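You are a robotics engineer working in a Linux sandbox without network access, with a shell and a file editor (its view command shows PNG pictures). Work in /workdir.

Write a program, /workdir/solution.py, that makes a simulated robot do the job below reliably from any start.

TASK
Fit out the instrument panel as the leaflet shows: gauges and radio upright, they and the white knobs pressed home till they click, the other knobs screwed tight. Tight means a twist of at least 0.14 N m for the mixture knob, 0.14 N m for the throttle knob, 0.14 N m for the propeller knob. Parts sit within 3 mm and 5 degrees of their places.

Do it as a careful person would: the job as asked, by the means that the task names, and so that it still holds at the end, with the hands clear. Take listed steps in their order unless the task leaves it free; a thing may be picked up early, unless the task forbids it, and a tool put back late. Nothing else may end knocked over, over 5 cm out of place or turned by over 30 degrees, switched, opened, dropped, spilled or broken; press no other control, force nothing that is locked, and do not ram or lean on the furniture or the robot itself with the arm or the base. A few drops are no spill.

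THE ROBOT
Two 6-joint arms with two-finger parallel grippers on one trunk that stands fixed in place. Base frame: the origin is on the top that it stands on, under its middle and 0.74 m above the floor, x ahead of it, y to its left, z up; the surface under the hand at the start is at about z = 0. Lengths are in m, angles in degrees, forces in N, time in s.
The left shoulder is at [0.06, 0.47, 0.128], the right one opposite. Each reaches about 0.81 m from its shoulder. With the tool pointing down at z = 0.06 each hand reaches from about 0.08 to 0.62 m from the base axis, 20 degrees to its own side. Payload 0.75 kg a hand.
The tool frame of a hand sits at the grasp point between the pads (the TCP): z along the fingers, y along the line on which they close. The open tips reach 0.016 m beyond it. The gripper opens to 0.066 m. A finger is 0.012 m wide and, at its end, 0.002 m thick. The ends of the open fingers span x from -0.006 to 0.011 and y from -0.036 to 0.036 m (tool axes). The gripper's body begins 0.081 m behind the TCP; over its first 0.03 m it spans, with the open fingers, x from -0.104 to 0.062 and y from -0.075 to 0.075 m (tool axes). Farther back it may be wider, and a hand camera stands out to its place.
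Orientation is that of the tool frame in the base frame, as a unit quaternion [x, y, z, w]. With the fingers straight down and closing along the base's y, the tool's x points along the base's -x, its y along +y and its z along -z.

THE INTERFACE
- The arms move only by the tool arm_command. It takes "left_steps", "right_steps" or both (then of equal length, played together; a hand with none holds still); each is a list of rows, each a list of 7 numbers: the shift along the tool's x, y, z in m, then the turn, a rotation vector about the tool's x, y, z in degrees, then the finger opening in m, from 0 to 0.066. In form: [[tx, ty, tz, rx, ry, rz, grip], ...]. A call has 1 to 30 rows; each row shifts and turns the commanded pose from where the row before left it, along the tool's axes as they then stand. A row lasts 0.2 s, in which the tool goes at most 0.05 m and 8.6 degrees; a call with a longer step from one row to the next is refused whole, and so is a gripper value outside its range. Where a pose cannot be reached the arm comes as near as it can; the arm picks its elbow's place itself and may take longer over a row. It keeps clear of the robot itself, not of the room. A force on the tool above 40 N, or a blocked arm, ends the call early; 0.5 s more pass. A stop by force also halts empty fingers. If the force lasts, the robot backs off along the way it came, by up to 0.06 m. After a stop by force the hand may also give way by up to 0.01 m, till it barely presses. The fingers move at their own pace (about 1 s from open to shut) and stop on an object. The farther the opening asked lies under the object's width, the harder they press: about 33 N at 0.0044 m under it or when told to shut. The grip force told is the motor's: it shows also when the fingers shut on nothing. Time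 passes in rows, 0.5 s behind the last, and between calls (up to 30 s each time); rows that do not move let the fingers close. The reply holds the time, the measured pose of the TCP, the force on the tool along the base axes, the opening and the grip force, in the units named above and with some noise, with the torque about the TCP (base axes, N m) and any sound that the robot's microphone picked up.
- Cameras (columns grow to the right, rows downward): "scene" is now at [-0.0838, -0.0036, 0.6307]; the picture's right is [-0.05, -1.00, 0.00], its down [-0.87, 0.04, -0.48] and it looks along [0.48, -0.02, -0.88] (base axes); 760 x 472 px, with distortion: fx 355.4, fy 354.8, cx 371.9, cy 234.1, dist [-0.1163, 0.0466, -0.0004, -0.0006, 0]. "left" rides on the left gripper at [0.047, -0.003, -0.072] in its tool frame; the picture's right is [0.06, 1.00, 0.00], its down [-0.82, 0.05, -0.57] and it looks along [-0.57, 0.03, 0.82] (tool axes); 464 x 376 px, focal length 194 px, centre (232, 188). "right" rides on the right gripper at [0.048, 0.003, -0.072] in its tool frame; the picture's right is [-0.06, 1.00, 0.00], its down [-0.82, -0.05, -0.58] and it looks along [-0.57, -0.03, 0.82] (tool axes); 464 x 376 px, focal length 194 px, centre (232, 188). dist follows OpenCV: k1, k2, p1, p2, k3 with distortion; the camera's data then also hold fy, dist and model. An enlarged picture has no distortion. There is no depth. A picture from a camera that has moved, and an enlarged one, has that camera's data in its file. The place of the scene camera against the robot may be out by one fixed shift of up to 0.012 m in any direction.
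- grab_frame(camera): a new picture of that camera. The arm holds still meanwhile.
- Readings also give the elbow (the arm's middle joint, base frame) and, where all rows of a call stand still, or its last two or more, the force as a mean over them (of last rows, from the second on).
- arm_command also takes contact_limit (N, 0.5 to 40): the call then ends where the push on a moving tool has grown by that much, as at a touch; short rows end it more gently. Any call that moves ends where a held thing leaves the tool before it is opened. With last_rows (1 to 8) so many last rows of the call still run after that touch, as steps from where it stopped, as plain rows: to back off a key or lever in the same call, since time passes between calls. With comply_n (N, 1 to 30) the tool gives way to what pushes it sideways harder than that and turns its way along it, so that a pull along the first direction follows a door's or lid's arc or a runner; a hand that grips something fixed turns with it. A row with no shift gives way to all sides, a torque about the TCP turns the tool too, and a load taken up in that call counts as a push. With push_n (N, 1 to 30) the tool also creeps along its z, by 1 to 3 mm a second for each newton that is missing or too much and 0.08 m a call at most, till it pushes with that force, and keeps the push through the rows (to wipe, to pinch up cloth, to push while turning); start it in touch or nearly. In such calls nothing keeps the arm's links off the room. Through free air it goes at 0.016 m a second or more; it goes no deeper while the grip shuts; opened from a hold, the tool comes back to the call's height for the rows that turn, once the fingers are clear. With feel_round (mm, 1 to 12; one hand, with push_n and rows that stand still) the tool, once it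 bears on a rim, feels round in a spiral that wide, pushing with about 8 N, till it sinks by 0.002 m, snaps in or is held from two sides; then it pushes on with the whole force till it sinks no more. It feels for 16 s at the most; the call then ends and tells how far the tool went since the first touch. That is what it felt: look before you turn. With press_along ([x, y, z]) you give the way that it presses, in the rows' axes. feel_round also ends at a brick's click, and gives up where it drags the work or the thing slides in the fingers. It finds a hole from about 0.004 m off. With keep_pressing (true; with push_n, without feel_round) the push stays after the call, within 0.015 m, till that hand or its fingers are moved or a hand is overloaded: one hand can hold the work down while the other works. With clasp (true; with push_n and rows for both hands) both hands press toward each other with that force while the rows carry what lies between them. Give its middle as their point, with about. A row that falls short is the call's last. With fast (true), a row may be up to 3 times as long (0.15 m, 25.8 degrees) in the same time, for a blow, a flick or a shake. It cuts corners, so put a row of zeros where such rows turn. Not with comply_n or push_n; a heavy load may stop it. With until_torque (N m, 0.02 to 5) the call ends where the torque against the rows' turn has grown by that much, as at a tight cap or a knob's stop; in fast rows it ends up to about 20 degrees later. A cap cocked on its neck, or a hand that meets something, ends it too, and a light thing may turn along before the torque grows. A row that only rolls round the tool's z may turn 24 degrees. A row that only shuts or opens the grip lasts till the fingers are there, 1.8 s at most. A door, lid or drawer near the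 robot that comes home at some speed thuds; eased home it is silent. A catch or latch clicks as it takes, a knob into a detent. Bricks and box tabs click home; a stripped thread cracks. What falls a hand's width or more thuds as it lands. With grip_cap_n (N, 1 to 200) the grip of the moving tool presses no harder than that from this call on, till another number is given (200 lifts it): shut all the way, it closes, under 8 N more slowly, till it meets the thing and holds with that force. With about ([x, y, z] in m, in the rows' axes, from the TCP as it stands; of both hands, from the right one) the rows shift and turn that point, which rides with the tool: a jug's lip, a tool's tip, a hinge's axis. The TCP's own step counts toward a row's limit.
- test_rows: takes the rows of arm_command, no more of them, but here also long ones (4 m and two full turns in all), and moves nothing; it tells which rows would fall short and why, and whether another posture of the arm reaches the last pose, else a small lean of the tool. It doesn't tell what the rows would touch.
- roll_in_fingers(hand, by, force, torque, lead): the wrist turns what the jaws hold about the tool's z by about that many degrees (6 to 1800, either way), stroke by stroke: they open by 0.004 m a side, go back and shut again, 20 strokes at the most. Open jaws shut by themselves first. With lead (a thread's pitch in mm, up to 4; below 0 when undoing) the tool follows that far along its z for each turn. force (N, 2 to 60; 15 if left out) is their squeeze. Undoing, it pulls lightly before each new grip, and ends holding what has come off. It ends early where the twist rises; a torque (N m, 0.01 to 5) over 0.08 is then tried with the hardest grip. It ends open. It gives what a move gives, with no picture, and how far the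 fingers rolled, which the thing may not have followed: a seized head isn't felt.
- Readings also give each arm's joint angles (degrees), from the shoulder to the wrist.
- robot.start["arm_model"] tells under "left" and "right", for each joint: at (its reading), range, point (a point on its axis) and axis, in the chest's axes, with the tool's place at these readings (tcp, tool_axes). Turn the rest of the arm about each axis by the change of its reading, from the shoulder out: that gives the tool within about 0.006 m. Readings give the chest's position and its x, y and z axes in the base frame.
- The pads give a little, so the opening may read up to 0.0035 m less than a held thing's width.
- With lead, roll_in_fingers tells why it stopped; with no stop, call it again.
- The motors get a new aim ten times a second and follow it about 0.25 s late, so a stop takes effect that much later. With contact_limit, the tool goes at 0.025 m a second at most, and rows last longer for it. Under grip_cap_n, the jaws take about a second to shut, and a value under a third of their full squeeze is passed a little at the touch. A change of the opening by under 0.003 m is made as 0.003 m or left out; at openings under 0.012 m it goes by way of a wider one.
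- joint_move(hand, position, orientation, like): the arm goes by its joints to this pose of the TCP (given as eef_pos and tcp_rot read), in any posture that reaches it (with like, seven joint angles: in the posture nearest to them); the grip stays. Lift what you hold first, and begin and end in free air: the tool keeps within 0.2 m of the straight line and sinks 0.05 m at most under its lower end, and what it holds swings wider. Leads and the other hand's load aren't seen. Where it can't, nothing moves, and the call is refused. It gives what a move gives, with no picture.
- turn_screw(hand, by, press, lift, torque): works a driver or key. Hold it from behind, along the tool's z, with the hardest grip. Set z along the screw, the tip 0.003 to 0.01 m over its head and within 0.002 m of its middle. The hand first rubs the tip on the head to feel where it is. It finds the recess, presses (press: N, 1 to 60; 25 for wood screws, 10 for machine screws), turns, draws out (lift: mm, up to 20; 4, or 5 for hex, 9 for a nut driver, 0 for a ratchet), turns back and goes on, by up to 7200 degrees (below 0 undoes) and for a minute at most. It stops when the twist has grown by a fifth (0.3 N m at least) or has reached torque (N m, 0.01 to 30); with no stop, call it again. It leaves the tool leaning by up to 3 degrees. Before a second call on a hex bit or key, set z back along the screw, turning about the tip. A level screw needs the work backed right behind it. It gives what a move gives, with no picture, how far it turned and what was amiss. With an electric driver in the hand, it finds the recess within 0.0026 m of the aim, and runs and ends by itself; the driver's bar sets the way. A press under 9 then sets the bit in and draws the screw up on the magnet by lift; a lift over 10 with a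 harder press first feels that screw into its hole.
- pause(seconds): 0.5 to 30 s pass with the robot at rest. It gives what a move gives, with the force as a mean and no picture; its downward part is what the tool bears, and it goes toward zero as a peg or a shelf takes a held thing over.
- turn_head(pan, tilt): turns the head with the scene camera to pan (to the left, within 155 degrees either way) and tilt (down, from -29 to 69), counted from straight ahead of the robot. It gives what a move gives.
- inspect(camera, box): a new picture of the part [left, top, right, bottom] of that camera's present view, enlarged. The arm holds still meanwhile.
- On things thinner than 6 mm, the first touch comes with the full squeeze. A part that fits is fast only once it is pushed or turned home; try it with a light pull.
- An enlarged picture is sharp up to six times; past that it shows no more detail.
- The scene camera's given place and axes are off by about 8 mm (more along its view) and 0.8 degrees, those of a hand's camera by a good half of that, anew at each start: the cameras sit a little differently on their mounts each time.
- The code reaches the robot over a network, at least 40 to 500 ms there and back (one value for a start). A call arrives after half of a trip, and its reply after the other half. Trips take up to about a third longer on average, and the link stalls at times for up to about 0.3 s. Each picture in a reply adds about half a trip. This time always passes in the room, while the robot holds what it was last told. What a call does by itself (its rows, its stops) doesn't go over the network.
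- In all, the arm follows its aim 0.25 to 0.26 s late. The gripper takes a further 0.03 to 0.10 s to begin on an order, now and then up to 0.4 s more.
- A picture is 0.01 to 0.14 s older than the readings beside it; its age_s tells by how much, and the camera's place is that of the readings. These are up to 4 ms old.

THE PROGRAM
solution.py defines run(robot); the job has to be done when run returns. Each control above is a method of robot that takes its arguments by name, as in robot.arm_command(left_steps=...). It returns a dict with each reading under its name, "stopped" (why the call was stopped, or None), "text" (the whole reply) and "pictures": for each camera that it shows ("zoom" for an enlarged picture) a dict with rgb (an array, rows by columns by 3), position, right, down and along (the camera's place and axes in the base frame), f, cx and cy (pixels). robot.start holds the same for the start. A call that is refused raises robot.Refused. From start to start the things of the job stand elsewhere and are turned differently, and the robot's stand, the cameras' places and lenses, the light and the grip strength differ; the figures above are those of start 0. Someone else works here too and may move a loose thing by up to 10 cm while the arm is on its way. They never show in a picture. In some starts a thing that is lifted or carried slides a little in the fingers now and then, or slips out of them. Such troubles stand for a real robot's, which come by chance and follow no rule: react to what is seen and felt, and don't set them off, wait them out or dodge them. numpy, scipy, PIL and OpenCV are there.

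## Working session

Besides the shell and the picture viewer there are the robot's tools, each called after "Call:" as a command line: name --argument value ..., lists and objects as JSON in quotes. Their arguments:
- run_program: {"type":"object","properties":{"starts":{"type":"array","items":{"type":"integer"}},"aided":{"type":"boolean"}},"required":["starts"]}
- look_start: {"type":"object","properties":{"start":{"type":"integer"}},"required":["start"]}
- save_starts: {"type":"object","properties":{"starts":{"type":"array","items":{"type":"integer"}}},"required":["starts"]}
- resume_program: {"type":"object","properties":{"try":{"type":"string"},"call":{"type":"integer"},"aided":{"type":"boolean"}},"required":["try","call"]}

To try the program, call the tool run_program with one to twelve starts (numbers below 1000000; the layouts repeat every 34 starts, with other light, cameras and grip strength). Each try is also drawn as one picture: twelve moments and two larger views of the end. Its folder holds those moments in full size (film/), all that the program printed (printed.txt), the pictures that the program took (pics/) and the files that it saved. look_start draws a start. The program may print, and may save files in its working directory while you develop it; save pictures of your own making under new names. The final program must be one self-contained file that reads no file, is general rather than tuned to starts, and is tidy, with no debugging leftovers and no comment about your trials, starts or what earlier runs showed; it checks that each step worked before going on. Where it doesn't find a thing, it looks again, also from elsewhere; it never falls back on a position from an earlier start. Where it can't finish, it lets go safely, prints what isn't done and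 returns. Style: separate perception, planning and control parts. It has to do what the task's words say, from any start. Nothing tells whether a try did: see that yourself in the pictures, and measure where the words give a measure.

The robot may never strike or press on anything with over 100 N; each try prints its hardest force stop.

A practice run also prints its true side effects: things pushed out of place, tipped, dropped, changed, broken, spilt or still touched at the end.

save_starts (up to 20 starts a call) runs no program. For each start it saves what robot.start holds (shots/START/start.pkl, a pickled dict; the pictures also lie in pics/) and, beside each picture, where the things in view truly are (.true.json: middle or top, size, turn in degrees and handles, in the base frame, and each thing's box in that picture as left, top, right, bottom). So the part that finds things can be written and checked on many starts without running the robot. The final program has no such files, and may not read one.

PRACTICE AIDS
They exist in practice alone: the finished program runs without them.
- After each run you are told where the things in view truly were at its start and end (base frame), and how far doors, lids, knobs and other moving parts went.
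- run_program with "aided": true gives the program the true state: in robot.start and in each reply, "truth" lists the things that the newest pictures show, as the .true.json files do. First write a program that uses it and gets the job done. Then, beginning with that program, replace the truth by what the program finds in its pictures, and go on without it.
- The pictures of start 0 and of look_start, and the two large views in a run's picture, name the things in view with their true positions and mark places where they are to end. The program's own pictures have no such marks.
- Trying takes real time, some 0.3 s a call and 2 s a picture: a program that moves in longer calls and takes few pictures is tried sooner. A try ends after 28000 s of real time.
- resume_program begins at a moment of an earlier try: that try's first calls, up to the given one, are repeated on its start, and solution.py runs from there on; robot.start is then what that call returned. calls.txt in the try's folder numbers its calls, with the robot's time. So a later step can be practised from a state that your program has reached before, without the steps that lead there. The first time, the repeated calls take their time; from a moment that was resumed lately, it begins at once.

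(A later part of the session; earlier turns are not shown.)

```bash
cd /workdir; cat src/75_carry.py src/80_job.py
```

```text
class Handling:
    """What one hand does with one part."""

    def __init__(self, part, arm, scout, planner):
        self.part, self.arm, self.scout, self.planner, self.bench = part, arm, scout, planner, scout.bench
        arm.heard.clear()

    def measure(self, frames, reach, spread):
        """The part's pose near one of some frames, from an enlarged picture."""
        fit = self.part.best_fit(self.arm.look(self.part.corners(frames[0], 0.004 + reach)), frames, reach, spread)
        if not self.part.is_shown_by(fit):
            raise Trouble(f"the {self.part.name} is not where the hand expects it")
        return fit.frame

    def check_seat(self):
        """See that the part sits in its place; gives the panel's pose as this hand has it."""
        part, panel = self.part, self.scout.panel_seen_by(self.arm)
        part.frame, part.fast = None, self.has_clicked()
        seen = self.measure([panel @ part.home], 0.005, part.seat_doubt)
        part.frame = self.bench.panel.frame @ inverse(panel) @ seen
        if not self.bench.seats(part):
            raise Trouble(f"the {part.name} does not sit in its place")
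        return panel

    def has_clicked(self):
        """Whether the part is fast, going by the last sound from it; a part that has snapped in may pop out again."""
        sounds = [sound for sound in self.arm.heard if any(word in sound for word in ("snap", "click", "pop"))]
        return "pop" not in sounds[-1] if sounds else self.part.fast

    def press_till_click(self, forces):
        here = self.arm.q.copy()
        for force in forces:
            if not self.has_clicked():
                self.arm.press(here, force)
        self.arm.relax()


class Pressing(Handling):
    """Pressing a seated part home with the shut fingertips of the hand that stands best for it."""

    def __init__(self, part, scout, planner):
        arm, self.touch = planner.presser(part)
        super().__init__(part, arm, scout, planner)

    def run(self):
        arm, panel = self.arm, self.bench.panel.frame
        self.planner.avoid(arm, self.touch)
        arm.grip = 0.0
        self.scout.bring(arm, arm.calibration.lifted(self.touch, 0.03))
        touch = self.scout.panel_seen_by(arm) @ inverse(panel) @ self.touch
        proud = max(0.0, (self.part.frame - panel @ self.part.home)[2, 3])
        arm.glide(shift(z=proud + 0.008) @ touch)
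        arm.settle(shift(z=proud + 0.007) @ touch, point=(0, 0, Hand.TIP))
        arm.glide(shift(z=-0.003) @ touch, 0.004)
        self.press_till_click((17, 25, 33, 41, 48))
        arm.rise(0.05)
        arm.set_grip(0.04)
        arm.reset_aim()
        self.check_seat()
        if not self.part.fast:
            raise Trouble(f"the {self.part.name} does not click home")


class Carry(Handling):
    """One leg with one part, from taking hold of it to letting go."""

    # Sideways offsets at which a part is offered again when it does not go in.
    OFFSETS = [(0, 0), (0, 0), (0.001, 0), (-0.001, 0), (0, 0.001), (0, -0.001)]

    def __init__(self, part, leg, scout, planner):
        super().__init__(part, leg.arm, scout, planner)
        self.leg, self.grasp = leg, leg.grasp
        self.held = None  # The part's pose in the tool's frame.
        self.on_panel = self.bench.seats(part)
        self.attempt = 0

    def run(self):
        where = self.leg.start
        try:
            if self.on_panel:
                return self.tighten(self.return_to_knob())
            self.pick_up()
            where = self.leg.end
            if not self.leg.ends_home:
                self.put_down(self.leg.end)
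            elif isinstance(self.part, ScrewKnob):
                self.tighten(self.offer(self.thread_catches))
            else:
                self.offer(self.snaps_in)
                self.let_go()
                self.check_seat()
        except Exception:
            self.planner.avoid(self.arm, where @ self.grasp.frame)
            with contextlib.suppress(Trouble):
                self.give_up()
            if self.part.frame is None and not self.on_panel:
                self.part.lost_at = self.arm.tool[:3, 3]
            raise

    def pick_up(self):
        arm, part, grasp = self.arm, self.part, self.grasp
        self.hover(self.leg.start)
        self.spot(self.leg.start, 0.006, 0.004, 3)
        arm.glide(arm.calibration.lifted(part.frame @ grasp.frame, 0.022))
        self.spot(part.frame, 0.003, 0.0015, 1)
        goal = part.frame @ grasp.frame
        if not arm.glide(goal, 0.01) or all(arm.settle(goal, 0.0008, 3, (0, 0, Hand.TIP)) > 0.004 for _ in range(2)):
            raise Trouble(f"the fingers do not get round the {part.name}")
        self.held, part.frame, part.fast = inverse(arm.tool) @ part.frame, None, False
        arm.set_grip(0)
        self.regauge()
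        arm.rise(Planner.LIFT)
        self.regauge()

    def hover(self, frame):
        self.arm.grip = self.grasp.opening
        self.scout.bring(self.arm, self.arm.calibration.lifted(frame @ self.grasp.frame, Planner.LIFT))

    def spot(self, frame, reach, metres, degrees):
        """Measure the part where it lies, and see that the leg still suits it."""
        part = self.part
        try:
            part.frame = self.measure(part.lookalikes(frame), reach, part.doubt(frame, metres, degrees))
        except Trouble:
            part.decoys.append(frame)
            part.frame = None
            raise
        if gap(part.frame, frame)[1] > 45 or self.bench.seats(part):
            raise Trouble(f"the {part.name} lies otherwise than it seemed")

    def check_grip(self):
        if not -min(0.0052, self.grasp.width / 2) < self.arm.opening - self.grasp.width < 0.004:
            self.held = None
            raise Trouble(f"the fingers do not hold the {self.part.name}")

    def regauge(self):
        """Measure how the part sits in the fingers now; it may have slid, or swung about their closing line."""
        self.check_grip()
        pads = shift(z=Hand.TIP - 0.005)
        swings = [pads @ turn(Y, angle) @ inverse(pads) for angle in (0, 7, -7, 15, -15, 25, -25)]
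        frame = self.measure([self.arm.tool @ swing @ self.held for swing in swings], 0.005, self.part.loose_doubt)
        self.held = inverse(self.arm.tool) @ frame

    def tool_for(self, frame, above=0.0):
        """The tool's pose that has the held part at that height over a frame."""
        goal = shift(z=above) @ frame @ inverse(self.held)
        if self.arm.kinematics.ease(self.arm.calibration.joints(goal)) < -4:
            raise Trouble(f"the {self.part.name} has turned too far in the fingers")
        return goal

    def carry_over(self, frame, above):
        solids = self.bench.obstacles(self.part) + [Bench.CLUTTER]
        self.arm.travel(self.arm.calibration.lifted(self.tool_for(frame), above), solids, self.part.corners(self.held))
        self.regauge()

    def let_go(self):
        arm = self.arm
        self.part.frame, self.held = arm.tool @ self.held, None
        arm.set_grip(self.grasp.opening, grip_cap_n=200)
        arm.glide(arm.calibration.lifted(arm.tool @ shift(z=-0.05), 0.01))
        arm.reset_aim()

    def put_down(self, place):
        self.carry_over(place, 0.05)
        self.arm.glide(self.tool_for(place, 0.008))
        self.regauge()
        self.arm.glide(self.tool_for(place, -0.002), 0.004)
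        self.arm.relax()
        self.let_go()
        self.part.frame = place

    def offer(self, goes_on):
        """Offer the part at its place until a test says that it is on; gives its home."""
        self.carry_over(self.leg.end, self.part.entry + 0.02)
        self.arm.heard.clear()
        for self.attempt, offset in enumerate(self.OFFSETS):
            home = self.line_up(offset)
            if goes_on(home):
                self.on_panel = True
                return home
            self.arm.relax()
            self.arm.rise(max(0.0, (home - self.arm.tool @ self.held)[2, 3] + self.part.entry + 0.012))
            self.regauge()
        raise Trouble(f"the {self.part.name} does not go on")

    def line_up(self, offset):
        """Hold the part just over its hole or shaft; gives its home as seen from here."""
        arm, part = self.arm, self.part
        on_panel = inverse(self.bench.panel.frame) @ self.leg.end
        lead_in = self.dipped(-0.002) @ shift(z=0.003) if isinstance(part, Radio) else np.eye(4)
        if lean_of(self.grasp.frame @ self.held) > part.MOST_PIVOT:
            raise Trouble(f"the {part.name} has swung in the fingers")
        arm.glide(self.tool_for(self.leg.end @ lead_in, part.entry + 0.005), 0.008)
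        for _ in range(3):
            home = self.scout.panel_seen_by(arm, part.solids(arm.tool @ self.held)) @ shift(*offset) @ on_panel
            arm.settle(self.tool_for(home @ lead_in, part.entry + 0.004), 0.0005, 6, self.foot)
            self.regauge()
            miss = placed(arm.tool, self.foot) - placed(home @ lead_in, -part.height * Z)
            if np.linalg.norm(miss[:2]) < 0.0007:
                break
        return home

    def dipped(self, slide):
        """The radio's pose against its home with one end lower, and slid by so much toward that end.

        The end away from the shoulder goes first, since the arm levels it on the way down.
        """
        outward = (self.leg.end[:3, 3] - self.arm.kinematics.shoulder) @ self.leg.end[:3, 0]
        end = math.copysign(1, outward) * (-1 if self.attempt % 3 == 2 else 1)
        foot = shift(z=-self.part.height)
        return shift(x=end * slide) @ foot @ turn(Y, 3.5 * end) @ inverse(foot)

    @property
    def foot(self):
        """The middle of the held part's underside, in the tool's frame."""
        return placed(self.held, -self.part.height * Z)

    def lies_below(self, height, home):
        """Whether the held part is in line with its home and less than so high. In touch it is not always seen well."""
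        self.check_grip()
        with contextlib.suppress(Trouble):
            self.regauge()
        frame = self.arm.tool @ self.held
        off = (frame - home)[:3, 3]
        return off[2] < height and np.linalg.norm(off[:2]) < self.part.MOST_ASIDE and lean_of(frame) < 6

    def snaps_in(self, home):
        """Lower the part into its hole or onto its shaft, and press it."""
        if not (self.slides_in(home) if isinstance(self.part, Radio) else self.drops_in(home)):
            return False
        # A knob is all but home by now, and a glide is too coarse for what is left.
        if not self.has_clicked() and not isinstance(self.part, Knob):
            self.arm.glide(self.tool_for(home, -0.001), 0.006)
        self.press_till_click((10, 17, 24))
        return self.has_clicked() or self.lies_below(self.part.most_proud, home)

    def slides_in(self, home):
        """Put the radio's lower end into the slot and slide it up to the slot's end, so that the other end fits."""
        for slide in (-0.002, 0.0025):
            self.arm.nudge(self.tool_for(home @ self.dipped(slide), self.part.entry - 0.002), self.foot)
        return self.sinks(home)

    def drops_in(self, home):
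        """Lower the part, and feel round if it lands on the rim."""
        if self.sinks(home):
            return True
        if lean_of(self.arm.tool @ self.held) > 6:
            return False
        self.arm.feel_round()
        return self.sinks(home)

    def sinks(self, home):
        """Whether the part follows the hand down past the rim, stage by stage."""
        for aim, least in self.part.ENTRY_STAGES:
            if (self.arm.tool @ self.held - home)[2, 3] > self.part.entry - least - 0.002:
                self.arm.nudge(self.tool_for(home, self.part.entry - aim), self.foot)
            if not self.lies_below(self.part.entry - least, home):
                return False
        return True

    def thread_catches(self, home):
        """Press the knob on, turn it and try it with a light pull."""
        arm = self.arm
        arm.nudge(self.tool_for(home, ScrewKnob.THREAD - 0.005), self.foot)
        arm.twist(160, until_torque=0.15)
        arm.glide(shift(z=0.009) @ arm.tool, 0.003)
        return self.lies_below(ScrewKnob.THREAD + 0.004, home)

    def return_to_knob(self):
        """Put the open fingers round a knob that sits on its thread; gives its home."""
        self.hover(self.leg.end)
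        home = self.check_seat() @ inverse(self.bench.panel.frame) @ self.leg.end
        if not self.arm.glide(home @ self.grasp.frame, 0.01):
            raise Trouble(f"the fingers do not get round the {self.part.name}")
        return home

    def tighten(self, home):
        """Run the knob down stroke by stroke with a light grip, and end with a slow, firm twist against its stop."""
        arm = self.arm
        arm.relax()
        for count in range(14):
            self.regrip(home, -160, 15)
            if not self.stroke(160, until_torque=0.12) or count >= ScrewKnob.STROKES:
                self.regrip(home, min(arm.twist_angle, 120), 200)
                if not self.stroke(arm.twist_angle + 28, 1.0, until_torque=ScrewKnob.TORQUE):
                    self.part.fast = True
                    self.let_go()
                    self.check_seat()
                    return
        raise Trouble(f"the {self.part.name} does not get tight")

    def stroke(self, *twist, **limit):
        """Twist the held knob. False where its stop ends the twist."""
        finished = self.arm.twist(*twist, **limit)
        self.check_grip()
        if not finished and "torque" not in self.arm.stopped:
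            raise Trouble(f"the hand was stopped while it turned the {self.part.name}")
        return finished

    def regrip(self, home, angle, squeeze):
        """Open the fingers, roll them to an angle, centre them on the knob and shut them again."""
        arm = self.arm
        arm.set_grip(self.grasp.width + 0.011)
        arm.twist(angle)
        goal = swung(arm.tool, -Z)
        goal[:3, 3] = placed(home, self.grasp.frame[:3, 3])
        arm.settle(goal, 0.0012, 3)
        arm.set_grip(0, grip_cap_n=squeeze)
        self.held = inverse(arm.tool) @ home
        self.check_grip()

    def give_up(self):
        """After trouble: stand what is carried on the table, and take the hand clear."""
        arm = self.arm
        arm.relax()
        if self.held is not None and not self.on_panel and arm.opening > 0.6 * self.grasp.width:
            return self.put_aside()
        if arm.opening > 0.003:
            arm.set_grip(max(arm.opening, self.grasp.opening), grip_cap_n=200)
        arm.rise(max(0.0, (0.16 if self.on_panel else 0.12) - arm.tool[2, 3]))
        arm.set_grip(self.grasp.opening, grip_cap_n=200)
        arm.reset_aim()
        if self.on_panel:
            self.check_seat()

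    def put_aside(self):
        """Set the part down at the nearest free place, or else where it came from."""
        arm, part = self.arm, self.part
        arm.rise(max(0.0, 0.1 - part.corners(arm.tool @ self.held)[:, 2].min()))
        arm.reset_aim()
        place = self.planner.place_for(part, arm, replace(self.grasp, frame=inverse(self.held)), arm.tool @ self.held)
        goal = self.leg.start @ self.grasp.frame if place is None else place @ inverse(self.held)
        with contextlib.suppress(Trouble):
            arm.travel(arm.calibration.lifted(goal, 0.05), self.bench.obstacles(part), part.corners(self.held))
            arm.glide(shift(z=-0.002) @ goal, 0.008)
            arm.relax()
        self.let_go()
        part.frame = None
class Job:
    STEPS, REPEATS = 16, 4  # The most steps spent on a part, and the most that may end in the same trouble.

    def __init__(self, robot):
        self.robot = robot
        self.arms = [Arm(robot, hand) for hand in ("left", "right")]
        self.bench = Bench(self.arms)
        self.scout = Scout(robot, self.arms, self.bench)
        self.planner = Planner(self.bench, self.arms)

    def prepare(self):
        for arm in self.arms:
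            arm.reset_aim()
        self.scout.find_fixtures()
        for arm in self.arms:
            self.scout.calibrate(arm)
        self.bench.place_robot(self.arms)
        self.scout.survey()

    def is_done(self, part):
        return part.fast and self.bench.seats(part)

    def step(self, part):
        """Do the next thing that the part needs."""
        self.scout.locate(part)
        if self.is_done(part):
            return
        if self.bench.seats(part) and not isinstance(part, ScrewKnob):
            return Pressing(part, self.scout, self.planner).run()
        leg = self.planner.next_leg(part)
        if leg is None:
            part.frame, part.lost_at = None, part.frame[:3, 3]
            raise Trouble(f"no hand can take the {part.name}")
        Carry(part, leg, self.scout, self.planner).run()

    def fit(self, part):
        """Work on a part until it is fast in its place. Gives what is amiss, or None."""
        radio = next(other for other in self.bench.parts if isinstance(other, Radio))
        if isinstance(part, PushKnob) and not self.bench.seats(radio):
            return "the radio is not in"
        troubles = ["it does not stay where it is put"]
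        for _ in range(self.STEPS):
            try:
                self.step(part)
            except Exception as trouble:
                troubles.append(str(trouble))
                print("Trouble:", trouble)
            if self.is_done(part):
                return None
            if troubles.count(troubles[-1]) == self.REPEATS:
                break
        return troubles[-1]

    def work(self):
        try:
            self.prepare()
        except Trouble as trouble:
            print("Nothing is done:", trouble)
            return
        for part in self.bench.parts:
            amiss = self.fit(part)
            print(f"Not done: the {part.name}: {amiss}" if amiss else f"Fitted the {part.name}")
        with contextlib.suppress(Trouble):
            self.scout.park()


def run(robot):
    Job(robot).work()
```

```bash
cd /workdir; cat src/30_things.py; cat dev/build.py; cat dev/tt.sh
```

```text
# ======================================================================================
# Perception: what the things look like and what room they take
# ======================================================================================

# Mixes of red, green and blue in which black and grey things stand out.
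BLACK, GREY = np.array([-0.4, -0.4, -0.2]), np.array([-0.8, -0.3, 0.6])


def ring(radius, z, count=24):
    angles = np.linspace(0, 2 * np.pi, count, endpoint=False)
    return np.c_[radius * np.cos(angles), radius * np.sin(angles), np.full(count, z)]


@dataclass
class Solid:
    """A box or a cylinder about the origin of a frame."""
    frame: np.ndarray
    half: tuple
    is_round: bool = False

    def at(self, frame):
        return Solid(frame @ self.frame, self.half, self.is_round)

    def corners(self, margin=0.0):
        x, y, z = np.add(self.half, margin)
        if self.is_round:
            return placed(self.frame, np.r_[ring(x, -z, 12), ring(x, z, 12)])
        return placed(self.frame, list(itertools.product((-x, x), (-y, y), (-z, z))))

    def bevelled(self, bevel):
        """The corners of the box with its edges bevelled."""
        signs = np.array(list(itertools.product((-1, 1), repeat=3)))
        return placed(self.frame, np.concatenate([signs * (self.half - bevel * (1 - axis)) for axis in np.eye(3)]))

    def distance(self, points):
        local = np.abs(placed(inverse(self.frame), points))
        if self.is_round:
            beyond = np.stack([np.hypot(local[..., 0], local[..., 1]), local[..., 2]], -1) - self.half[1:]
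        else:
            beyond = local - self.half
        return np.linalg.norm(np.maximum(beyond, 0), axis=-1) + np.minimum(beyond.max(-1), 0)


def box(width, depth, bottom, top, x=0.0, y=0.0):
    return Solid(shift(x, y, (bottom + top) / 2), (width / 2, depth / 2, (top - bottom) / 2))


def post(radius, bottom, top, x=0.0, y=0.0):
    return Solid(shift(x, y, (bottom + top) / 2), (radius, radius, (top - bottom) / 2), True)


def rod(radius, start, end):
    length = np.linalg.norm(end - start)
    return Solid(swung(pose((start + end) / 2), end - start), (radius, radius, length / 2 + radius / 2), True)


class Panel:
    """The panel's frame lies at the middle of its top: x to the right and y up, as its labels read."""

    HEIGHT, WIDTH, DEPTH = 0.051, 0.330, 0.235
    HOLE, SLOT = (0.0457, 0.0457), (0.1007, 0.0267)
    SHAFT_TOP = 0.0305
    # Name: the place's x and y, its label's y and width.
    PLACES = {
        "airspeed": (-0.118, 0.076, 0.041, 0.040), "horizon": (-0.042, 0.076, 0.041, 0.038),
        "altitude": (0.034, 0.076, 0.041, 0.038), "turn": (-0.118, -0.002, -0.037, 0.024),
        "heading": (-0.042, -0.002, -0.037, 0.038), "climb": (0.034, -0.002, -0.037, 0.028),
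        "radio": (-0.042, -0.078, -0.1055, 0.028), "throttle": (0.122, 0.074, 0.047, 0.042),
        "propeller": (0.122, 0.004, -0.023, 0.046), "mixture": (0.122, -0.066, -0.093, 0.038)}

    def __init__(self):
        self.frame = None
        self.words, self.letters = [], []
        for index, (x, _, y, width) in enumerate(self.PLACES.values()):
            artwork = Artwork(144 * (index % 6), 144 + 42 * (index // 6), 144, 42)
            self.words.append(Print(artwork, (x, y, 0), [(0, 0, width + 0.002, 0.014)]))
            self.letters.append(Print(artwork, (x, y, 0), [(k * width / 3, 0, width / 3 + 0.002, 0.013)
                                                           for k in (-1, 0, 1)]))

    @classmethod
    def place(cls, name, z=0.0):
        return shift(*cls.PLACES[name][:2], z)

    def solids(self):
        shafts = [post(0.005, 0, self.SHAFT_TOP, *self.PLACES[name][:2]) for name in list(self.PLACES)[7:]]
        return [solid.at(self.frame) for solid in (box(self.WIDTH, self.DEPTH, -self.HEIGHT, 0),
                                                   box(self.WIDTH + 0.044, 0.026, -self.HEIGHT, -0.042), *shafts)]

    def openings(self):
        return [box(*(self.SLOT if name == "radio" else self.HOLE), -0.001, 0).at(self.frame @ self.place(name))
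                for name in list(self.PLACES)[:7]]

    def measure(self, sights, frame, reach, spread):
        if reach > 0.003:
            frame = fit_pose(sights, frame, self.words, (reach, reach / 3), spread).frame
        return fit_pose(sights, frame, self.letters, (0.002, 0.001), spread)


class Hand:
    """The gripper in its tool frame."""

    TIP = 0.016
    OPEN = 0.066
    # Corners of the finger on the +y side, y counted from its pad.
    FINGER = np.array([(0.008, 0, TIP), (-0.002, 0, TIP), (0.008, 0.002, TIP), (-0.002, 0.002, TIP),
                       (0.019, 0.006, -0.036), (-0.022, 0.006, -0.036), (0.019, 0.025, -0.036),
                       (-0.018, 0.025, -0.036)])
    ROOT = np.array(list(itertools.product((-0.028, 0.028), (0.006, 0.036), (-0.036, -0.085))))
    BODY = [box(0.075, 0.15, -0.13, -0.081, x=-0.002), box(0.07, 0.05, -0.135, -0.081, x=-0.07),
            box(0.026, 0.026, -0.095, -0.062, x=0.05)]
    TIP_EDGES = np.array([[(0.0154, 0.0179, -0.0196), (0.0084, 0.0025, 0.0152)],
                          [(0.007, 0, 0.0159), (-0.0008, 0, 0.016)],
                          [(-0.0016, 0.0001, 0.0142), (-0.0136, 0.0035, -0.0166)]])

    @staticmethod
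    def both_sides(points, opening):
        return [(points + (0, opening / 2, 0)) * (1, side, 1) for side in (-1, 1)]

    @classmethod
    def fingers(cls, opening):
        """The convex pieces that hide things from the hand's camera."""
        root = cls.ROOT * (1, 1, 0) + (0, 0, -0.04)
        return cls.both_sides(cls.FINGER, opening) + cls.both_sides(np.r_[root, root * (0.7, 1, 1.5)], opening)

    @classmethod
    def tips(cls, opening):
        left, right = cls.both_sides(cls.TIP_EDGES, opening)
        return Edges(BLACK, 25, np.r_[left, right[:, ::-1]])

    @classmethod
    def skin(cls, opening):
        """Points spread over the gripper, for judging its clearance."""
        finger = np.concatenate([cls.FINGER[:4] * (1 - t) + cls.FINGER[4:] * t for t in (0, 0.15, 0.3, 0.5, 0.75, 1)])
        finger = np.r_[finger, (finger[0::2] + finger[1::2]) / 2, cls.ROOT]
        grid = np.array(list(itertools.product((-1, 0, 1), (-1, -0.5, 0, 0.5, 1), (-1, 1))))
        return np.concatenate(cls.both_sides(finger, opening) + [placed(s.frame, grid * s.half) for s in cls.BODY])


@dataclass
class Grasp:
    """A tool pose in a part's frame, the width that the fingers hold there and their opening on the way in."""
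    frame: np.ndarray
    width: float
    opening: float
    tilt: float
    rights: bool = False  # It can turn the part a quarter of a turn nearer to standing face up.

    def moved(self, by):
        return replace(self, frame=by @ self.frame)


def pinch(point, yaw, tilt, width, pad_middle=0.003, rights=False):
    """The grasp with the middle of the fingertips at a point, turned and then tipped about their closing line."""
    frame = upright(point, yaw) @ FINGERS_DOWN @ turn(Y, tilt) @ shift(-pad_middle, 0, -Hand.TIP)
    return Grasp(frame, width, min(width + 0.014, Hand.OPEN), tilt, rights)


def level_doubt(frame, metres, degrees):
    """The doubt about a pose, along its axes, where it can only slide and turn on a level top."""
    up = np.abs(frame[2, :3])
    return np.r_[metres * (1 - up) + 0.001 * up, degrees * up ** 4 + 0.2]


class Part:
    """A loose part. Its frame lies at the middle of its face, with z out of the face.

    Its home is a pose on the panel; entry is how far above that it first meets its hole or shaft.
    """

    TILTS = (0, 12, -12, 24, -24, 35)
    SPINS = (0,)
    FACE_SIZE = None  # The size of the square of artwork by which it is found.
    LEAST_SHARE = 0.4
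    # The most that the hand may lean while it fits the part, and that the part may turn in the fingers.
    MOST_TILT, MOST_PIVOT = 35, 12
    MOST_ASIDE = 0.006  # How far aside its face can seem to be while it is in its hole or on its shaft.
    # On its way in: how deep it is lowered, and how deep it must then be seen.
    ENTRY_STAGES = ((0.007, 0.003), (0.012, 0.007))
    loose_doubt = seat_doubt = (0.003, 0.003, 0.003, 3, 3, 3)

    def __init__(self, name, height, shape, features, home, entry):
        self.name, self.height, self.shape, self.features = name, height, shape, features
        self.home, self.entry = home, entry
        self.standing = shift(z=height)
        self.rests = [self.standing]
        self.frame = None
        self.fast = False  # It has clicked, or is tight.
        self.decoys = []  # Places where it seemed to lie, but the hand did not find it.
        self.lost_at = None  # Where it went missing.

    def solids(self, frame=None):
        return [solid.at(self.frame if frame is None else frame) for solid in self.shape]

    def corners(self, frame=None, margin=0.0):
        return np.concatenate([solid.corners(margin) for solid in self.solids(frame)])

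    @property
    def most_proud(self):
        """How far over its home it stands at most, once it is in its hole or on its shaft."""
        return self.entry - self.ENTRY_STAGES[-1][1]

    def rest(self, frame):
        """The posture on the table that is nearest to a pose."""
        return max(self.rests, key=lambda rest: rest[2, :3] @ frame[2, :3])

    def righted(self, frame):
        """The posture on the table into which a part that lies so is turned next."""
        return self.standing

    def spins(self, frame, bearing):
        """The turns about its z that make no difference to taking the part at a pose, from an arm's bearing."""
        return self.SPINS

    def features_in(self, sight, frame):
        return self.features

    def lookalikes(self, frame):
        """The poses that are easily taken for this one, itself first."""
        return [frame]

    def awkwardness(self, twist):
        """What speaks against fitting the part with the last joint at this angle."""
        return 0.005 * abs(twist)

    def doubt(self, frame, metres, degrees):
        """How far the part may lie from this frame, along the frame's axes."""
        rest = self.rest(frame)
        if self.FACE_SIZE and (angle_between(rest[2, :3], frame[2, :3]) > 2 or frame[2, 3] > rest[2, 3] + 0.005):
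            return np.repeat((metres, degrees), 3)
        return level_doubt(frame, metres, degrees * (len(self.SPINS) == 1))

    def stands_out_over(self, solid):
        """Whether a solid can neither hide the part nor be taken for it."""
        return False

    def is_shown_by(self, fit):
        return fit.agreeing >= 3 and fit.share >= self.LEAST_SHARE

    def measure(self, sight, frame, reach, spread):
        """The best fit near a frame; where it is poor, fits from some frames round about are tried as well."""
        reaches = [r for r in (reach, reach / 2, reach / 4) if r > 0.001] + [0.001, 0.001]
        features = self.features_in(sight, frame)
        best = fit_pose([sight], frame, features, reaches, spread)
        steps = np.diag(np.r_[spread[:3], np.radians(spread[3:])])[np.r_[spread] > (0.0015,) * 3 + (1.5,) * 3]
        for step in [sign * step for step in steps[::-1] for sign in (2, -2)]:
            if best.share < 0.8:
                other = fit_pose([sight], frame @ pose(step[:3], step[3:]), features, reaches, spread)
                best = other if other.agreeing > best.agreeing else best
        return best

    def best_fit(self, sight, frames, reach, spread):
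        """The fit near the first frame that fits well, or else the best one; spread is along the first one's axes."""
        fits = []
        for frame in frames:
            shares = (frames[0][:3, :3].T @ frame[:3, :3]) ** 2
            fits.append(self.measure(sight, frame, reach, np.sqrt(np.reshape(spread, (2, 3)) ** 2 @ shares).ravel()))
            if fits[-1].share > 0.85:
                break
        return max(fits, key=lambda fit: fit.merit(frames[0]))


class Gauge(Part):
    HEIGHTS = {"airspeed": 0.033, "horizon": 0.045, "altitude": 0.039, "turn": 0.036, "heading": 0.042, "climb": 0.030}
    WIDTH, CASE, BEZEL, FACE_SIZE = 0.054, 0.045, 0.0115, 0.042
    QUARTERS = (0, 90, 180, 270)
    face_down = turn(X, 180)

    def __init__(self, name):
        height = self.HEIGHTS[name]
        self.face = Artwork(144 * list(self.HEIGHTS).index(name), 0, 144, 144)
        steps = (-0.0162, -0.0054, 0.0054, 0.0162)
        tiles = [(x, y, 0.016, 0.016) for x in steps for y in steps if math.hypot(x, y) < 0.02]
        bezel, case = box(self.WIDTH, self.WIDTH, -self.BEZEL, 0), box(self.CASE, self.CASE, -height, -self.BEZEL)
        super().__init__(name + " gauge", height, [bezel, case], [Print(self.face, (0, 0, 0), tiles)],
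                         Panel.place(name, self.BEZEL), height - self.BEZEL)
        rounded = [ring(0.005, 0, 12) + corner for corner in box(0.044, 0.044, -self.BEZEL, -0.0005).corners()]
        self.outlines = [Outline(None, 8, np.concatenate(rounded), case), Outline(None, 8, case.bevelled(0.001), bezel)]
        tipped = turn(X, math.degrees(math.atan2(height - self.BEZEL, (self.WIDTH - self.CASE) / 2)))
        self.lying = shift(z=-self.corners(tipped)[:, 2].min()) @ tipped
        self.rests += [self.face_down, *(self.lying @ turn(Z, spin) for spin in self.QUARTERS)]

    def righted(self, frame):
        return self.lying if lean_of(frame) > 135 else self.standing

    def spins(self, frame, bearing):
        return self.QUARTERS if lean_of(frame) > 135 else self.SPINS

    def features_in(self, sight, frame):
        facing = angle_between(sight.frame[:3, 3] - frame[:3, 3], frame[:3, 2])
        return self.features + self.outlines if facing > 65 or lean_of(frame) > 45 else self.features

    def lookalikes(self, frame):
        return [frame @ turn(Z, spin) for spin in self.QUARTERS] if 45 < lean_of(frame) < 135 else [frame]

    def grasps(self, frame):
        """Standing, it is held by its bezel; face down, by its case; lying, by its bezel or by face and back."""
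        if lean_of(frame) < 45:
            return [pinch((0, 0, -0.007), yaw, tilt, self.WIDTH) for yaw in self.QUARTERS for tilt in self.TILTS]
        if lean_of(frame) > 135:
            ways = (90, 0), (90, 20), (270, -20), (90, 38), (90, 42), (270, -55)
            spot = (0, 0.009, self.height - 0.012)
            return [pinch(spot, yaw, tilt, self.CASE, rights=abs(tilt) > 30).moved(turn(Y, 180)) for yaw, tilt in ways]
        ways = (90, 32), (90, 40), (90, 60), (90, 80), (270, -40), (270, -48), (270, -64), (270, -80)
        grasps = [pinch((0, -0.003, -0.0075), yaw, tilt, self.WIDTH, rights=abs(tilt) < 50) for yaw, tilt in ways]
        spots = (0, 0.004, 0), (0, 0.004, 20), (0, 0.004, -20), (0.012, 0.012, 0), (-0.012, 0.012, 0)
        grasps += [pinch((0, 0, 0), yaw, tilt, self.height).moved(shift(x, y, -self.height / 2) @ turn(X, -90))
                   for yaw in (0, 180) for x, y, tilt in spots]
        upper_side = max((turn(Z, spin) for spin in self.QUARTERS), key=lambda spin: (frame @ spin)[2, 1])
        return [grasp.moved(upper_side) for grasp in grasps]

    def search(self, sight, centre, extent):
        return [face_match(sight, centre + self.height * Z, extent, self)]

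    def search_tumbled(self, sight, centre, extent, colour):
        """The best places for it face down, and on its side facing each of four ways."""
        groups = [[turn(Z, first + yaw) @ rest for yaw in range(0, 90, 10)]
                  for first, rest in [(0, self.face_down), *((first, self.lying) for first in self.QUARTERS)]]
        return [match for postures in groups
                for match in silhouette_matches(sight, centre, extent, postures, colour, self.corners(np.eye(4)))[:2]]


class Radio(Part):
    BEZEL, SHAFT, SHAFTS, FACE_SIZE = 0.010, 0.010, (-0.040, 0.040), 0.034
    lying = shift(z=0.0182) @ turn(X, 80.5)

    def __init__(self):
        bezel, case = box(0.110, 0.034, -self.BEZEL, 0), box(0.100, 0.026, -0.036, -self.BEZEL)
        shafts = [post(0.003, 0, self.SHAFT, x) for x in self.SHAFTS]
        self.face = Artwork(864, 0, 144, 84)
        digits = [(x, 0.003, 0.012, 0.015) for x in (-0.0125, -0.004, 0.004, 0.0125)]
        words = [(x, -0.0105, 0.012, 0.007) for x in (-0.0157, -0.0012, 0.0145)]
        features = [Print(self.face, (0, 0, 0.00085), digits), Print(self.face, (0, 0, 0.0004), words),
                    Outline(BLACK, 12, bezel.bevelled(0.001), case), Outline(GREY, 12, case.bevelled(0.001), bezel),
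                    *(Disc(ring(0.003, 0.0092, 16) + x * X) for x in self.SHAFTS)]
        super().__init__("radio", 0.036, [bezel, case, *shafts], features,
                         Panel.place("radio", self.BEZEL), 0.036 - self.BEZEL)
        self.rests += [self.lying, self.lying @ turn(Z, 180)]

    def grasps(self, frame):
        """Standing, it is held by its bezel; lying, by a shaft or by face and back."""
        if lean_of(frame) < 45:
            return [pinch((0, 0, -0.0055), yaw, tilt, 0.034) for yaw in (0, 180) for tilt in self.TILTS]
        grasps = [pinch((x, -0.004, 0.0048), 90, tilt, 0.006, rights=True)
                  for x in self.SHAFTS for tilt in (32, 40, 48)]
        grasps += [pinch((x, -0.004, 0.0058), yaw, tilt, 0.006)
                   for x in self.SHAFTS for yaw, tilt in ((90, 62), (270, -50), (270, -62))]
        for yaw, tilt in itertools.product((0, 180), self.TILTS):
            grasps.append(pinch((0, 0, 0), yaw, tilt, self.height).moved(shift(0, 0.002, -0.018) @ turn(X, -90)))
        return [grasp.moved(turn(Z, 0 if frame[2, 1] > 0 else 180)) for grasp in grasps]

    def lookalikes(self, frame):
        """Lying, it may rest on either long side; only its face tells which."""
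        return [frame, frame @ turn(Z, 180)] if lean_of(frame) > 45 else [frame]

    def search(self, sight, centre, extent):
        body = np.concatenate([solid.corners() for solid in self.shape[:2]])
        along = np.linspace(-0.045, 0.045, 7)[:, None] * X
        tops = [(along * 1.15 + (0, 0.017, -0.005), "jet", 0.3), (along + (0, 0.013, -0.026), "jet", -0.3)]
        postures = [turn(Z, yaw) @ self.lying for yaw in range(0, 360, 10)]
        lying = silhouette_matches(sight, centre, extent, postures, "any", body, tops)[:1]
        return [*lying, face_match(sight, centre + self.height * Z, extent, self)]


class Knob(Part):
    TILTS = Part.TILTS + (42,)
    SPINS = tuple(range(0, 360, 30))
    LEAST_SHARE = 0.62
    MOST_TILT, MOST_PIVOT, MOST_ASIDE = 0, 4, 0.0022
    BEST_TWISTS = (-90, 90)
    ENTRY_STAGES = Part.ENTRY_STAGES[:1]
    loose_doubt, seat_doubt = (0.002, 0.002, 0.001, 1, 1, 0.01), (0.001, 0.001, 0.003, 1, 1, 0.01)

    def __init__(self, name, colour, height, profile, home, entry):
        """The profile is radius and z of the top's rim, of the shoulder and of the side's lower end."""
        top, shoulder, foot = (ring(radius, z, 32) for radius, z in profile)
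        self.colour, self.radius, self.body = colour, profile[1][0], np.r_[top, shoulder, foot]
        outline = Outline(None, 8, self.body, inner=(np.r_[top, shoulder], top))
        super().__init__(name + " knob", height, [post(self.radius, -height, 0)], [outline], home, entry)

    def awkwardness(self, twist):
        """The hand strays most along the arm; fingers that close that way keep the knob from swinging."""
        return 0.07 * np.clip(min(abs(twist - best) for best in self.BEST_TWISTS) - 15, 0, 75)

    def spins(self, frame, bearing):
        return np.add(self.SPINS, bearing - yaw_of(frame))

    def stands_out_over(self, solid):
        return self.colour != "black" and solid.corners()[:, 2].max() < self.height - 0.002

    def grasps(self, frame):
        return [pinch((0, 0, -0.0115 + abs(tilt) / 15000), 0, tilt, 2 * self.radius, 0) for tilt in self.TILTS]

    def search(self, sight, centre, extent):
        return silhouette_matches(sight, centre, extent, [self.standing], self.colour, self.body[::3])


class PushKnob(Knob):
    def __init__(self, name, x):
        home = Panel.place("radio", Radio.BEZEL + 0.016) @ shift(x)
        profile = (0.00805, 0), (0.00955, -0.0016), (0.0095, -0.0144)
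        super().__init__(name, "white", 0.0144, profile, home, Radio.SHAFT - 0.0015)


class ScrewKnob(Knob):
    THREAD = 0.006  # How far over its home the thread catches it.
    STROKES = 7  # So many strokes run it down; a light grip that turns on after that is slipping.
    TORQUE = 0.26
    most_proud = THREAD + 0.003
    BEST_TWISTS = (-90,)

    def __init__(self, name, colour):
        home = Panel.place(name, Panel.SHAFT_TOP + 0.0125)
        profile = (0.01085, 0), (0.01385, -0.0038), (0.01385, -0.0154)
        super().__init__(name, colour, 0.020, profile, home, self.THREAD + 0.002)


def kit():
    """The parts in the leaflet's order."""
    return [*(Gauge(name) for name in Gauge.HEIGHTS), Radio(),
            *(PushKnob(name, x) for name, x in zip(("volume", "tuning"), Radio.SHAFTS)),
            ScrewKnob("mixture", "red"), ScrewKnob("propeller", "blue"), ScrewKnob("throttle", "black")]
# build.py            -> dev/lib.py only
# build.py final      -> solution.py = src
# build.py dev [only=a,b] [resume=RUN:CALL] [extra.py ...]
import sys,glob,os,pickle,base64
os.chdir('/workdir')
parts=[open(f).read().strip('\n') for f in sorted(glob.glob('src/*.py'))]
def join(ps): return '\n\n\n'.join(ps)+'\n'
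open('dev/lib.py','w').write(join(parts))
if len(sys.argv)>1:
    for a in sys.argv[1:]:
        if a=='dev': parts.append(open('dev/trace.py').read())
        elif a.startswith('only='): parts.append('ONLY=%r'%a[5:].split(','))
        elif a.startswith('resume='):
            r,c=a[7:].split(':'); d=glob.glob(f'runs/{r}*')[0]; S=pickle.load(open(d+'/states.pkl','rb'))
            b=base64.b64encode(S[int(c)]).decode(); parts.append('BASE[0]=%s\nSTATE="""\n%s"""'%(c,'\n'.join(b[i:i+100] for i in range(0,len(b),100))))
        elif a!='final': parts.append(open('dev/'+a).read())
    open('solution.py','w').write(join(parts))
#!/bin/bash
# tt.sh RUN FROM TO [grep -v pattern]
awk -v a=$2 -v b=$3 '$1+0>=a && $1+0<=b' /workdir/runs/$1*/trace.txt | grep -v -E "${4:-found|  panel|grip 0|carry_over|pick_up|let_go|line_up}" | cut -c1-${W:-130} | sed 's/  */ /g'
```

```bash
cd /workdir; ls runs | tail -40; cat runs/041_start148/printed.txt; cat runs/041_start154/printed.txt; cat dev/t_c.py dev/t_plan.py
```

```text
036_start136
036_start137
036_start138
036_start139
036_start140
036_start141
036_start142
036_start143
036_start144
036_start145
037_start145
038_start145
038_start156
038_start163
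038_start167
038_start175
038_start179
038_start213
038_start247
039_start0
040_start129
040_start145
040_start189
040_start190
040_start201
040_start43
040_start77
040_start9
041_start146
041_start147
041_start148
041_start149
041_start150
041_start151
041_start152
041_start153
041_start154
041_start155
041_start157
041_start158
Fitted the airspeed gauge
Fitted the horizon gauge
Fitted the altitude gauge
Fitted the turn gauge
Trouble: the left arm was stopped on its way
Fitted the heading gauge
Fitted the climb gauge
Fitted the radio
Fitted the volume knob
Trouble: the left hand has run into something
Trouble: the fingers do not get round the tuning knob
Trouble: the fingers do not get round the tuning knob
Trouble: the left hand has run into something
Trouble: the fingers do not get round the tuning knob
Trouble: the fingers do not get round the tuning knob
Not done: the tuning knob: the fingers do not get round the tuning knob
Fitted the mixture knob
Fitted the propeller knob
Fitted the throttle knob
Trouble: the airspeed gauge is not where the hand expects it
Fitted the airspeed gauge
Fitted the horizon gauge
Fitted the altitude gauge
Fitted the turn gauge
Fitted the heading gauge
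Fitted the climb gauge
Trouble: the right hand has run into something
Fitted the radio
Trouble: the volume knob does not go on
Fitted the volume knob
Trouble: the tuning knob has swung in the fingers
Fitted the tuning knob
Trouble: the mixture knob has swung in the fingers
Trouble: the mixture knob does not go on
Trouble: the mixture knob does not go on
Fitted the mixture knob
Trouble: the propeller knob has swung in the fingers
Trouble: the propeller knob has swung in the fingers
Trouble: the propeller knob does not go on
Trouble: the propeller knob does not go on
Fitted the propeller knob
Fitted the throttle knob
from rl import *
R=Run(sys.argv[1]); h=sys.argv[4]; nm=sys.argv[5]; 
for i in range(int(sys.argv[2]),int(sys.argv[3])+1):
    n,k,r=R.L[i]
    t=[(x['centre'],x['tilt']) for x in r.get('truth',[]) if x['name'].startswith(nm)]
    if len(t)>1 and h+'_eef_pos' in r: t=[min(t,key=lambda x:np.linalg.norm(np.subtract(x[0],r[h+'_eef_pos'])[:2]))]
    if n!='arm_command': print(i,n,t); continue
    print(i,len(k[h+'_steps']),(np.sum(k[h+'_steps'],0)[:6]*[1e3,1e3,1e3,1,1,1]).round(1),(np.array(r[h+'_eef_pos'])*1e3).round(1),r[h+'_wrist_force'],r[h+'_grip_width'],r[h+'_joint angles'],t,r.get('heard',''),(r.get('stopped') or '')[:50])
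from rl import *
import time,json
WORLDS=pickle.load(open('worlds.pkl','rb'))
class Rb: pass
def world(s):
    st=pickle.load(open(f'/workdir/shots/{s}/start.pkl','rb')); r=Rb(); r.start=st
    arms=[Arm(r,h) for h in('left','right')]; B=Bench(arms); T={}
    B.panel.frame,T=WORLDS[s]; h=Head(None); h.whole=h.sight(st['pictures']['scene'])
    lf=[t for t in T if t['name']=='leaflet']
    B.set_leaflet(upright((*lf[0]['centre'][:2],0),lf[0]['yaw']+90)@shift(-0.095) if lf else find_leaflet(h.whole)[1])
    W=[t for t in T if t['name']=='radio knob']
    for p in B.parts:
        t=W.pop() if isinstance(p,PushKnob) and W else ([t for t in T if t['name'].startswith(p.name) and 'radio knob'!=t['name']]+[None])[0]
        if t: p.frame=upright((*t['centre'][:2],0),t['yaw'] if len(p.SPINS)==1 else 0)@(shift(0,-0.012)@p.lying if p.name=='radio' else p.standing)
    return arms,B
if __name__=='__main__':
  for s in map(int,sys.argv[1:]):
    arms,B=world(s); pl=Planner(B,arms); out=[]; t0=time.time()
    for p in B.parts:
        o=p.name[:4]+':'
        for k in range(4):
            if p.frame is None: o+='?'; break
            leg=pl.next_leg(p)
            if leg is None: o+='NONE'; break
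            o+='%s%d(%d)'%(leg.arm.hand[0],leg.grasp.tilt,leg.merit); p.frame=leg.end
            if leg.ends_home: break
        p.frame=B.panel.frame@p.home; p.fast=True; out.append(o)
    print(s,' '.join(out),round(time.time()-t0),flush=True)
```

```bash
cd /workdir/dev; python3 build.py dev; cat trace.py | head -120
```

```text
# ---- dev layer: logging, tracing, part subsets, resume ----
import pickle, time, traceback, copyreg
np.set_printoptions(precision=4,suppress=True,linewidth=170)
ONLY=None; STATE=None; SIGHTS=[]; MOVES=[]; LOG=[]; TR=[]; STATES={}; BASE=[0]
class Log:
    def __init__(s,robot):
        s.r=robot; s.items=[('start',{},s.strip(robot.start))]; s.Refused=robot.Refused; s.start=robot.start; s.truth={}; s.keep(robot.start); s.time=0
    def keep(s,r):
        for t in r.get('truth',[]) or []: s.truth[t['name']]=t
        s.time=r.get('time',getattr(s,'time',0))
    def strip(s,r):
        d=dict(r); d['pictures']={c:{k:v for k,v in p.items() if k!='rgb'} for c,p in r.get('pictures',{}).items()}
        return d
    def __getattr__(s,name):
        f=getattr(s.r,name)
        def g(**kw):
            t=time.time()
            r=f(**kw); d=s.strip(r); d['real']=time.time()-t
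            s.items.append((name,kw,d)); s.keep(r)
            e=[l for l in r.get('text','').split('\n') if l.startswith(('heard','stopped')) and 'None' not in l] if name!='grab_frame' else []
            if r.get('heard') or r.get('stopped'): tr('      !',r.get('heard'),str(r.get('stopped')).split(';')[0].replace('(the readings are from after the stop)','')[:110])
            return r
        return g
    def save(s):
        for n,o in(('log',s.items),('sights',SIGHTS),('moves',MOVES),('states',STATES)): pickle.dump(o,open(n+'.pkl','wb'))
        open('trace.txt','w').write('\n'.join(TR)+'\n')
def n_(): return len(LOG[0].items)-1
def tr(*a): TR.append('%4d '%n_()+' '.join(str(x) for x in a))
def mm(T): v=six(T); return '['+' '.join('%.1f'%x for x in np.r_[v[:3]*1000,np.degrees(v[3:])])+']'
def at(T): return None if T is None else '(%.0f %.0f %.1f y%.0f l%.1f)'%(*(T[:3,3]*1000),yaw_of(T),lean_of(T))
def dw(a,b):
    d=a@inverse(b); return '['+' '.join('%.1f'%x for x in np.r_[(a-b)[:3,3]*1000,np.degrees(six(d)[3:])])+']'
def wrap(cls,name,before=None,after=None):
    f=getattr(cls,name)
    def g(self,*a,**k):
        if before: before(self,*a,**k)
        r=f(self,*a,**k)
        if after: after(self,r,*a,**k)
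        return r
    setattr(cls,name,g)
wrap(Arm,'look',after=lambda s,r,*a,**k: SIGHTS.append(dict(call=n_(),hand=s.hand,frame=r.frame,tool=s.tool,q=s.q,opening=s.opening)))
wrap(Head,'look',after=lambda s,r,*a,**k: SIGHTS.append(dict(call=n_(),frame=r.frame)))
wrap(Arm,'send',after=lambda s,r,aims,**o: MOVES.append(dict(call=n_(),hand=s.hand,aim=aims[-1],q=s.q,tool=s.tool,way=s.way.copy(),ok=r,opt=o,n=len(aims))))
def force(arm): return np.round(LOG[0].items[-1][2].get(arm.hand+'_wrist_force',[0]),0)
wrap(Arm,'settle',after=lambda s,r,goal,*a,**k: tr('      settle',dw(s.tool,goal)))
wrap(Arm,'nudge',after=lambda s,r,goal,*a,**k: NUDGE and tr('       nudge',dw(s.tool,goal),force(s)))
NUDGE=False
wrap(Arm,'travel',after=lambda s,r,goal,*a,**k: tr('      travel',s.hand,at(goal@FINGERS_DOWN),dw(s.tool,goal)))
wrap(Arm,'press',after=lambda s,r,q,f: tr('      press',f,force(s),at(s.tool@FINGERS_DOWN)))
wrap(Arm,'feel_round',after=lambda s,r: tr('      felt',LOG[0].items[-1][2].get('the %s tool went since the first touch'%s.hand)))
wrap(Arm,'set_grip',after=lambda s,r,o,**k: tr('      grip',round(o,4),'->',s.opening))
wrap(Arm,'twist',after=lambda s,r,a,*b,**k: tr('      twist',round(a),'->',round(s.twist_angle,1),k,at(s.tool@FINGERS_DOWN)))
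def _m(s,r,sights,frame,reach,spread):
    if len(TR) and DEPTH[0]==0: tr('      measure',s.name,'%.1f/%.1f'%(r.agreeing,r.in_view),at(r.frame),'moved',dw(r.frame,frame)); SIGHTS[-1].setdefault('fits',[]).append((s.name,frame,r.frame))
DEPTH=[0]; FITS=[]
wrap(Part,'measure',after=lambda s,r,*a: FITS.append(r))
_cm=Handling.measure
def cm(s,frames,reach,spread):
    FITS.clear()
    try: return _cm(s,frames,reach,spread)
    finally:
        if FITS: _m(s.part,max(FITS,key=lambda f:f.merit(frames[0])),None,frames[0],reach,spread)
Handling.measure=cm
_fp=find_part
def find_part(part,*a):
    DEPTH[0]+=1
    try: r=_fp(part,*a)
    finally: DEPTH[0]-=1
    T=[t for t in (LOG[0].items[-1][2].get('truth') or [])+list(LOG[0].truth.values()) if t['name'].split()[0]==part.name.split()[0] and 'radio knob'!=t['name']]
    tr('    found',part.name,at(r),'truth',(T[0]['centre'],T[0]['yaw']) if T else ''); SIGHTS[-1].setdefault('fits',[]).append((part.name,r,r))
    return r
wrap(Scout,'panel_seen_by',after=lambda s,r,*a,**k: tr('      panel',dw(r,s.bench.panel.frame)))
wrap(Scout,'find_fixtures',after=lambda s,r: tr('panel',at(s.bench.panel.frame),'leaflet',at(s.bench.leaflet[1].frame)))
wrap(Scout,'calibrate',after=lambda s,r,a: tr('calibrated',a.hand,a.calibration.errors[:6].round(1),(a.calibration.errors[6:14]*1000).round(1),np.degrees(a.calibration.errors[14:]).round(1),'res %.1f'%(1000*max(np.linalg.norm(six(inverse(a.calibration.tool(q)@a.calibration.camera_on_tool()@v)@s.bench.panel.frame)[:3]) for q,v,w in a.calibration.panel_views))))
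wrap(Pressing,'run',before=lambda s: tr('    press_on_face'))
wrap(Handling,'check_seat',before=lambda s: tr('    check_seat'),after=lambda s,r: tr('      seat',dw(s.part.frame,s.bench.panel.frame@s.part.home)))
for _n in('survey','sweep','search_panel','look_round'): wrap(Scout,_n,before=lambda s,*a,_n=_n: tr('  '+_n))
wrap(Carry,'run',before=lambda s: tr('  LEG',s.part.name,s.arm.hand,'tilt',s.grasp.tilt,'w',s.grasp.width,'merit %.0f'%s.leg.merit,at(s.leg.start),'->',at(s.leg.end),'home' if s.leg.ends_home else ''))
for _n in [n for n,v in vars(Carry).items() if callable(v) and not n.startswith('_') and n not in('run','measure','regauge','check_grip','tool_for','has_clicked','lies_below','regrip','offer','stroke','spot','hover','sinks','dipped')]:
    wrap(Carry,_n,before=lambda s,*a,_n=_n,**k: tr('    '+_n))
wrap(Carry,'lies_below',after=lambda s,r,h,home: tr('      over home',dw(s.arm.tool@s.held,home)))
def state(job):
    A=[{k:v for k,v in vars(a).items() if k not in('robot','calibration','kinematics')} for a in job.arms]
    C=[{k:v for k,v in vars(a.calibration).items() if k!='kinematics'} for a in job.arms]
    st=dict(job.robot.start); st.pop('truth',None)
    st['pictures']={c:dict(p,rgb=None,shape=np.shape(p['rgb'])) for c,p in st['pictures'].items()}
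    return pickle.dumps(dict(arms=A,cal=C,start=st,panel=job.bench.panel.frame,leaflet=[vars(s) for s in job.bench.leaflet],parts=[(p.frame,p.fast) for p in job.bench.parts],head=job.scout.head.error))
_fit=Job.fit
def fit(self,part):
    if ONLY and part.name.split()[0] not in ONLY or self.is_done(part): return None if self.is_done(part) else 'skipped'
    STATES[n_()+BASE[0]]=state(self); tr('PART',part.name,'call',n_()+BASE[0],'t=%.0f'%LOG[0].time,'real %.0f'%(time.time()-T0)); r=_fit(self,part); LOG[0].save(); return r
Job.fit=fit
_step=Job.step
def step(self,part):
    try: return _step(self,part)
    except Trouble: raise
    except Exception: _print(traceback.format_exc()[-900:]); raise
Job.step=step
_fa=find_askew
def find_askew(part,*a):
    r=_fa(part,*a); T=[t for t in (LOG[0].items[-1][2].get('truth') or []) if t['name'].split()[0]==part.name.split()[0] and 'radio knob'!=t['name']]
    tr('    askew',part.name,at(r),'truth',(T[0]['centre'],T[0]['yaw'],T[0]['tilt']) if T else ''); return r
_ft=find_tumbled
def find_tumbled(part,*a):
    r=_ft(part,*a); tr('    tumbled',part.name,at(r)); return r
_print=print
def print(*a):
    tr('PRINT',*a)
    if 'skipped' not in str(a) and 'Fitted' not in str(a): _print(n_(),*a)
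T0=time.time(); _run=run
def run(robot):
    R=Log(robot); LOG.append(R)
    if STATE:
        S=pickle.loads(base64.b64decode(STATE)); R.start=S['start']
        for p in R.start['pictures'].values(): p['rgb']=np.zeros(p['shape'],np.uint8)
        _fpan=find_panel; globals()['find_panel']=lambda s:S['panel']
        def prepare(job):
            globals()['find_panel']=_fpan
            for a,A,C in zip(job.arms,S['arms'],S['cal']):
                vars(a).update(A); vars(a.calibration).update(C); e=a.calibration.errors
```

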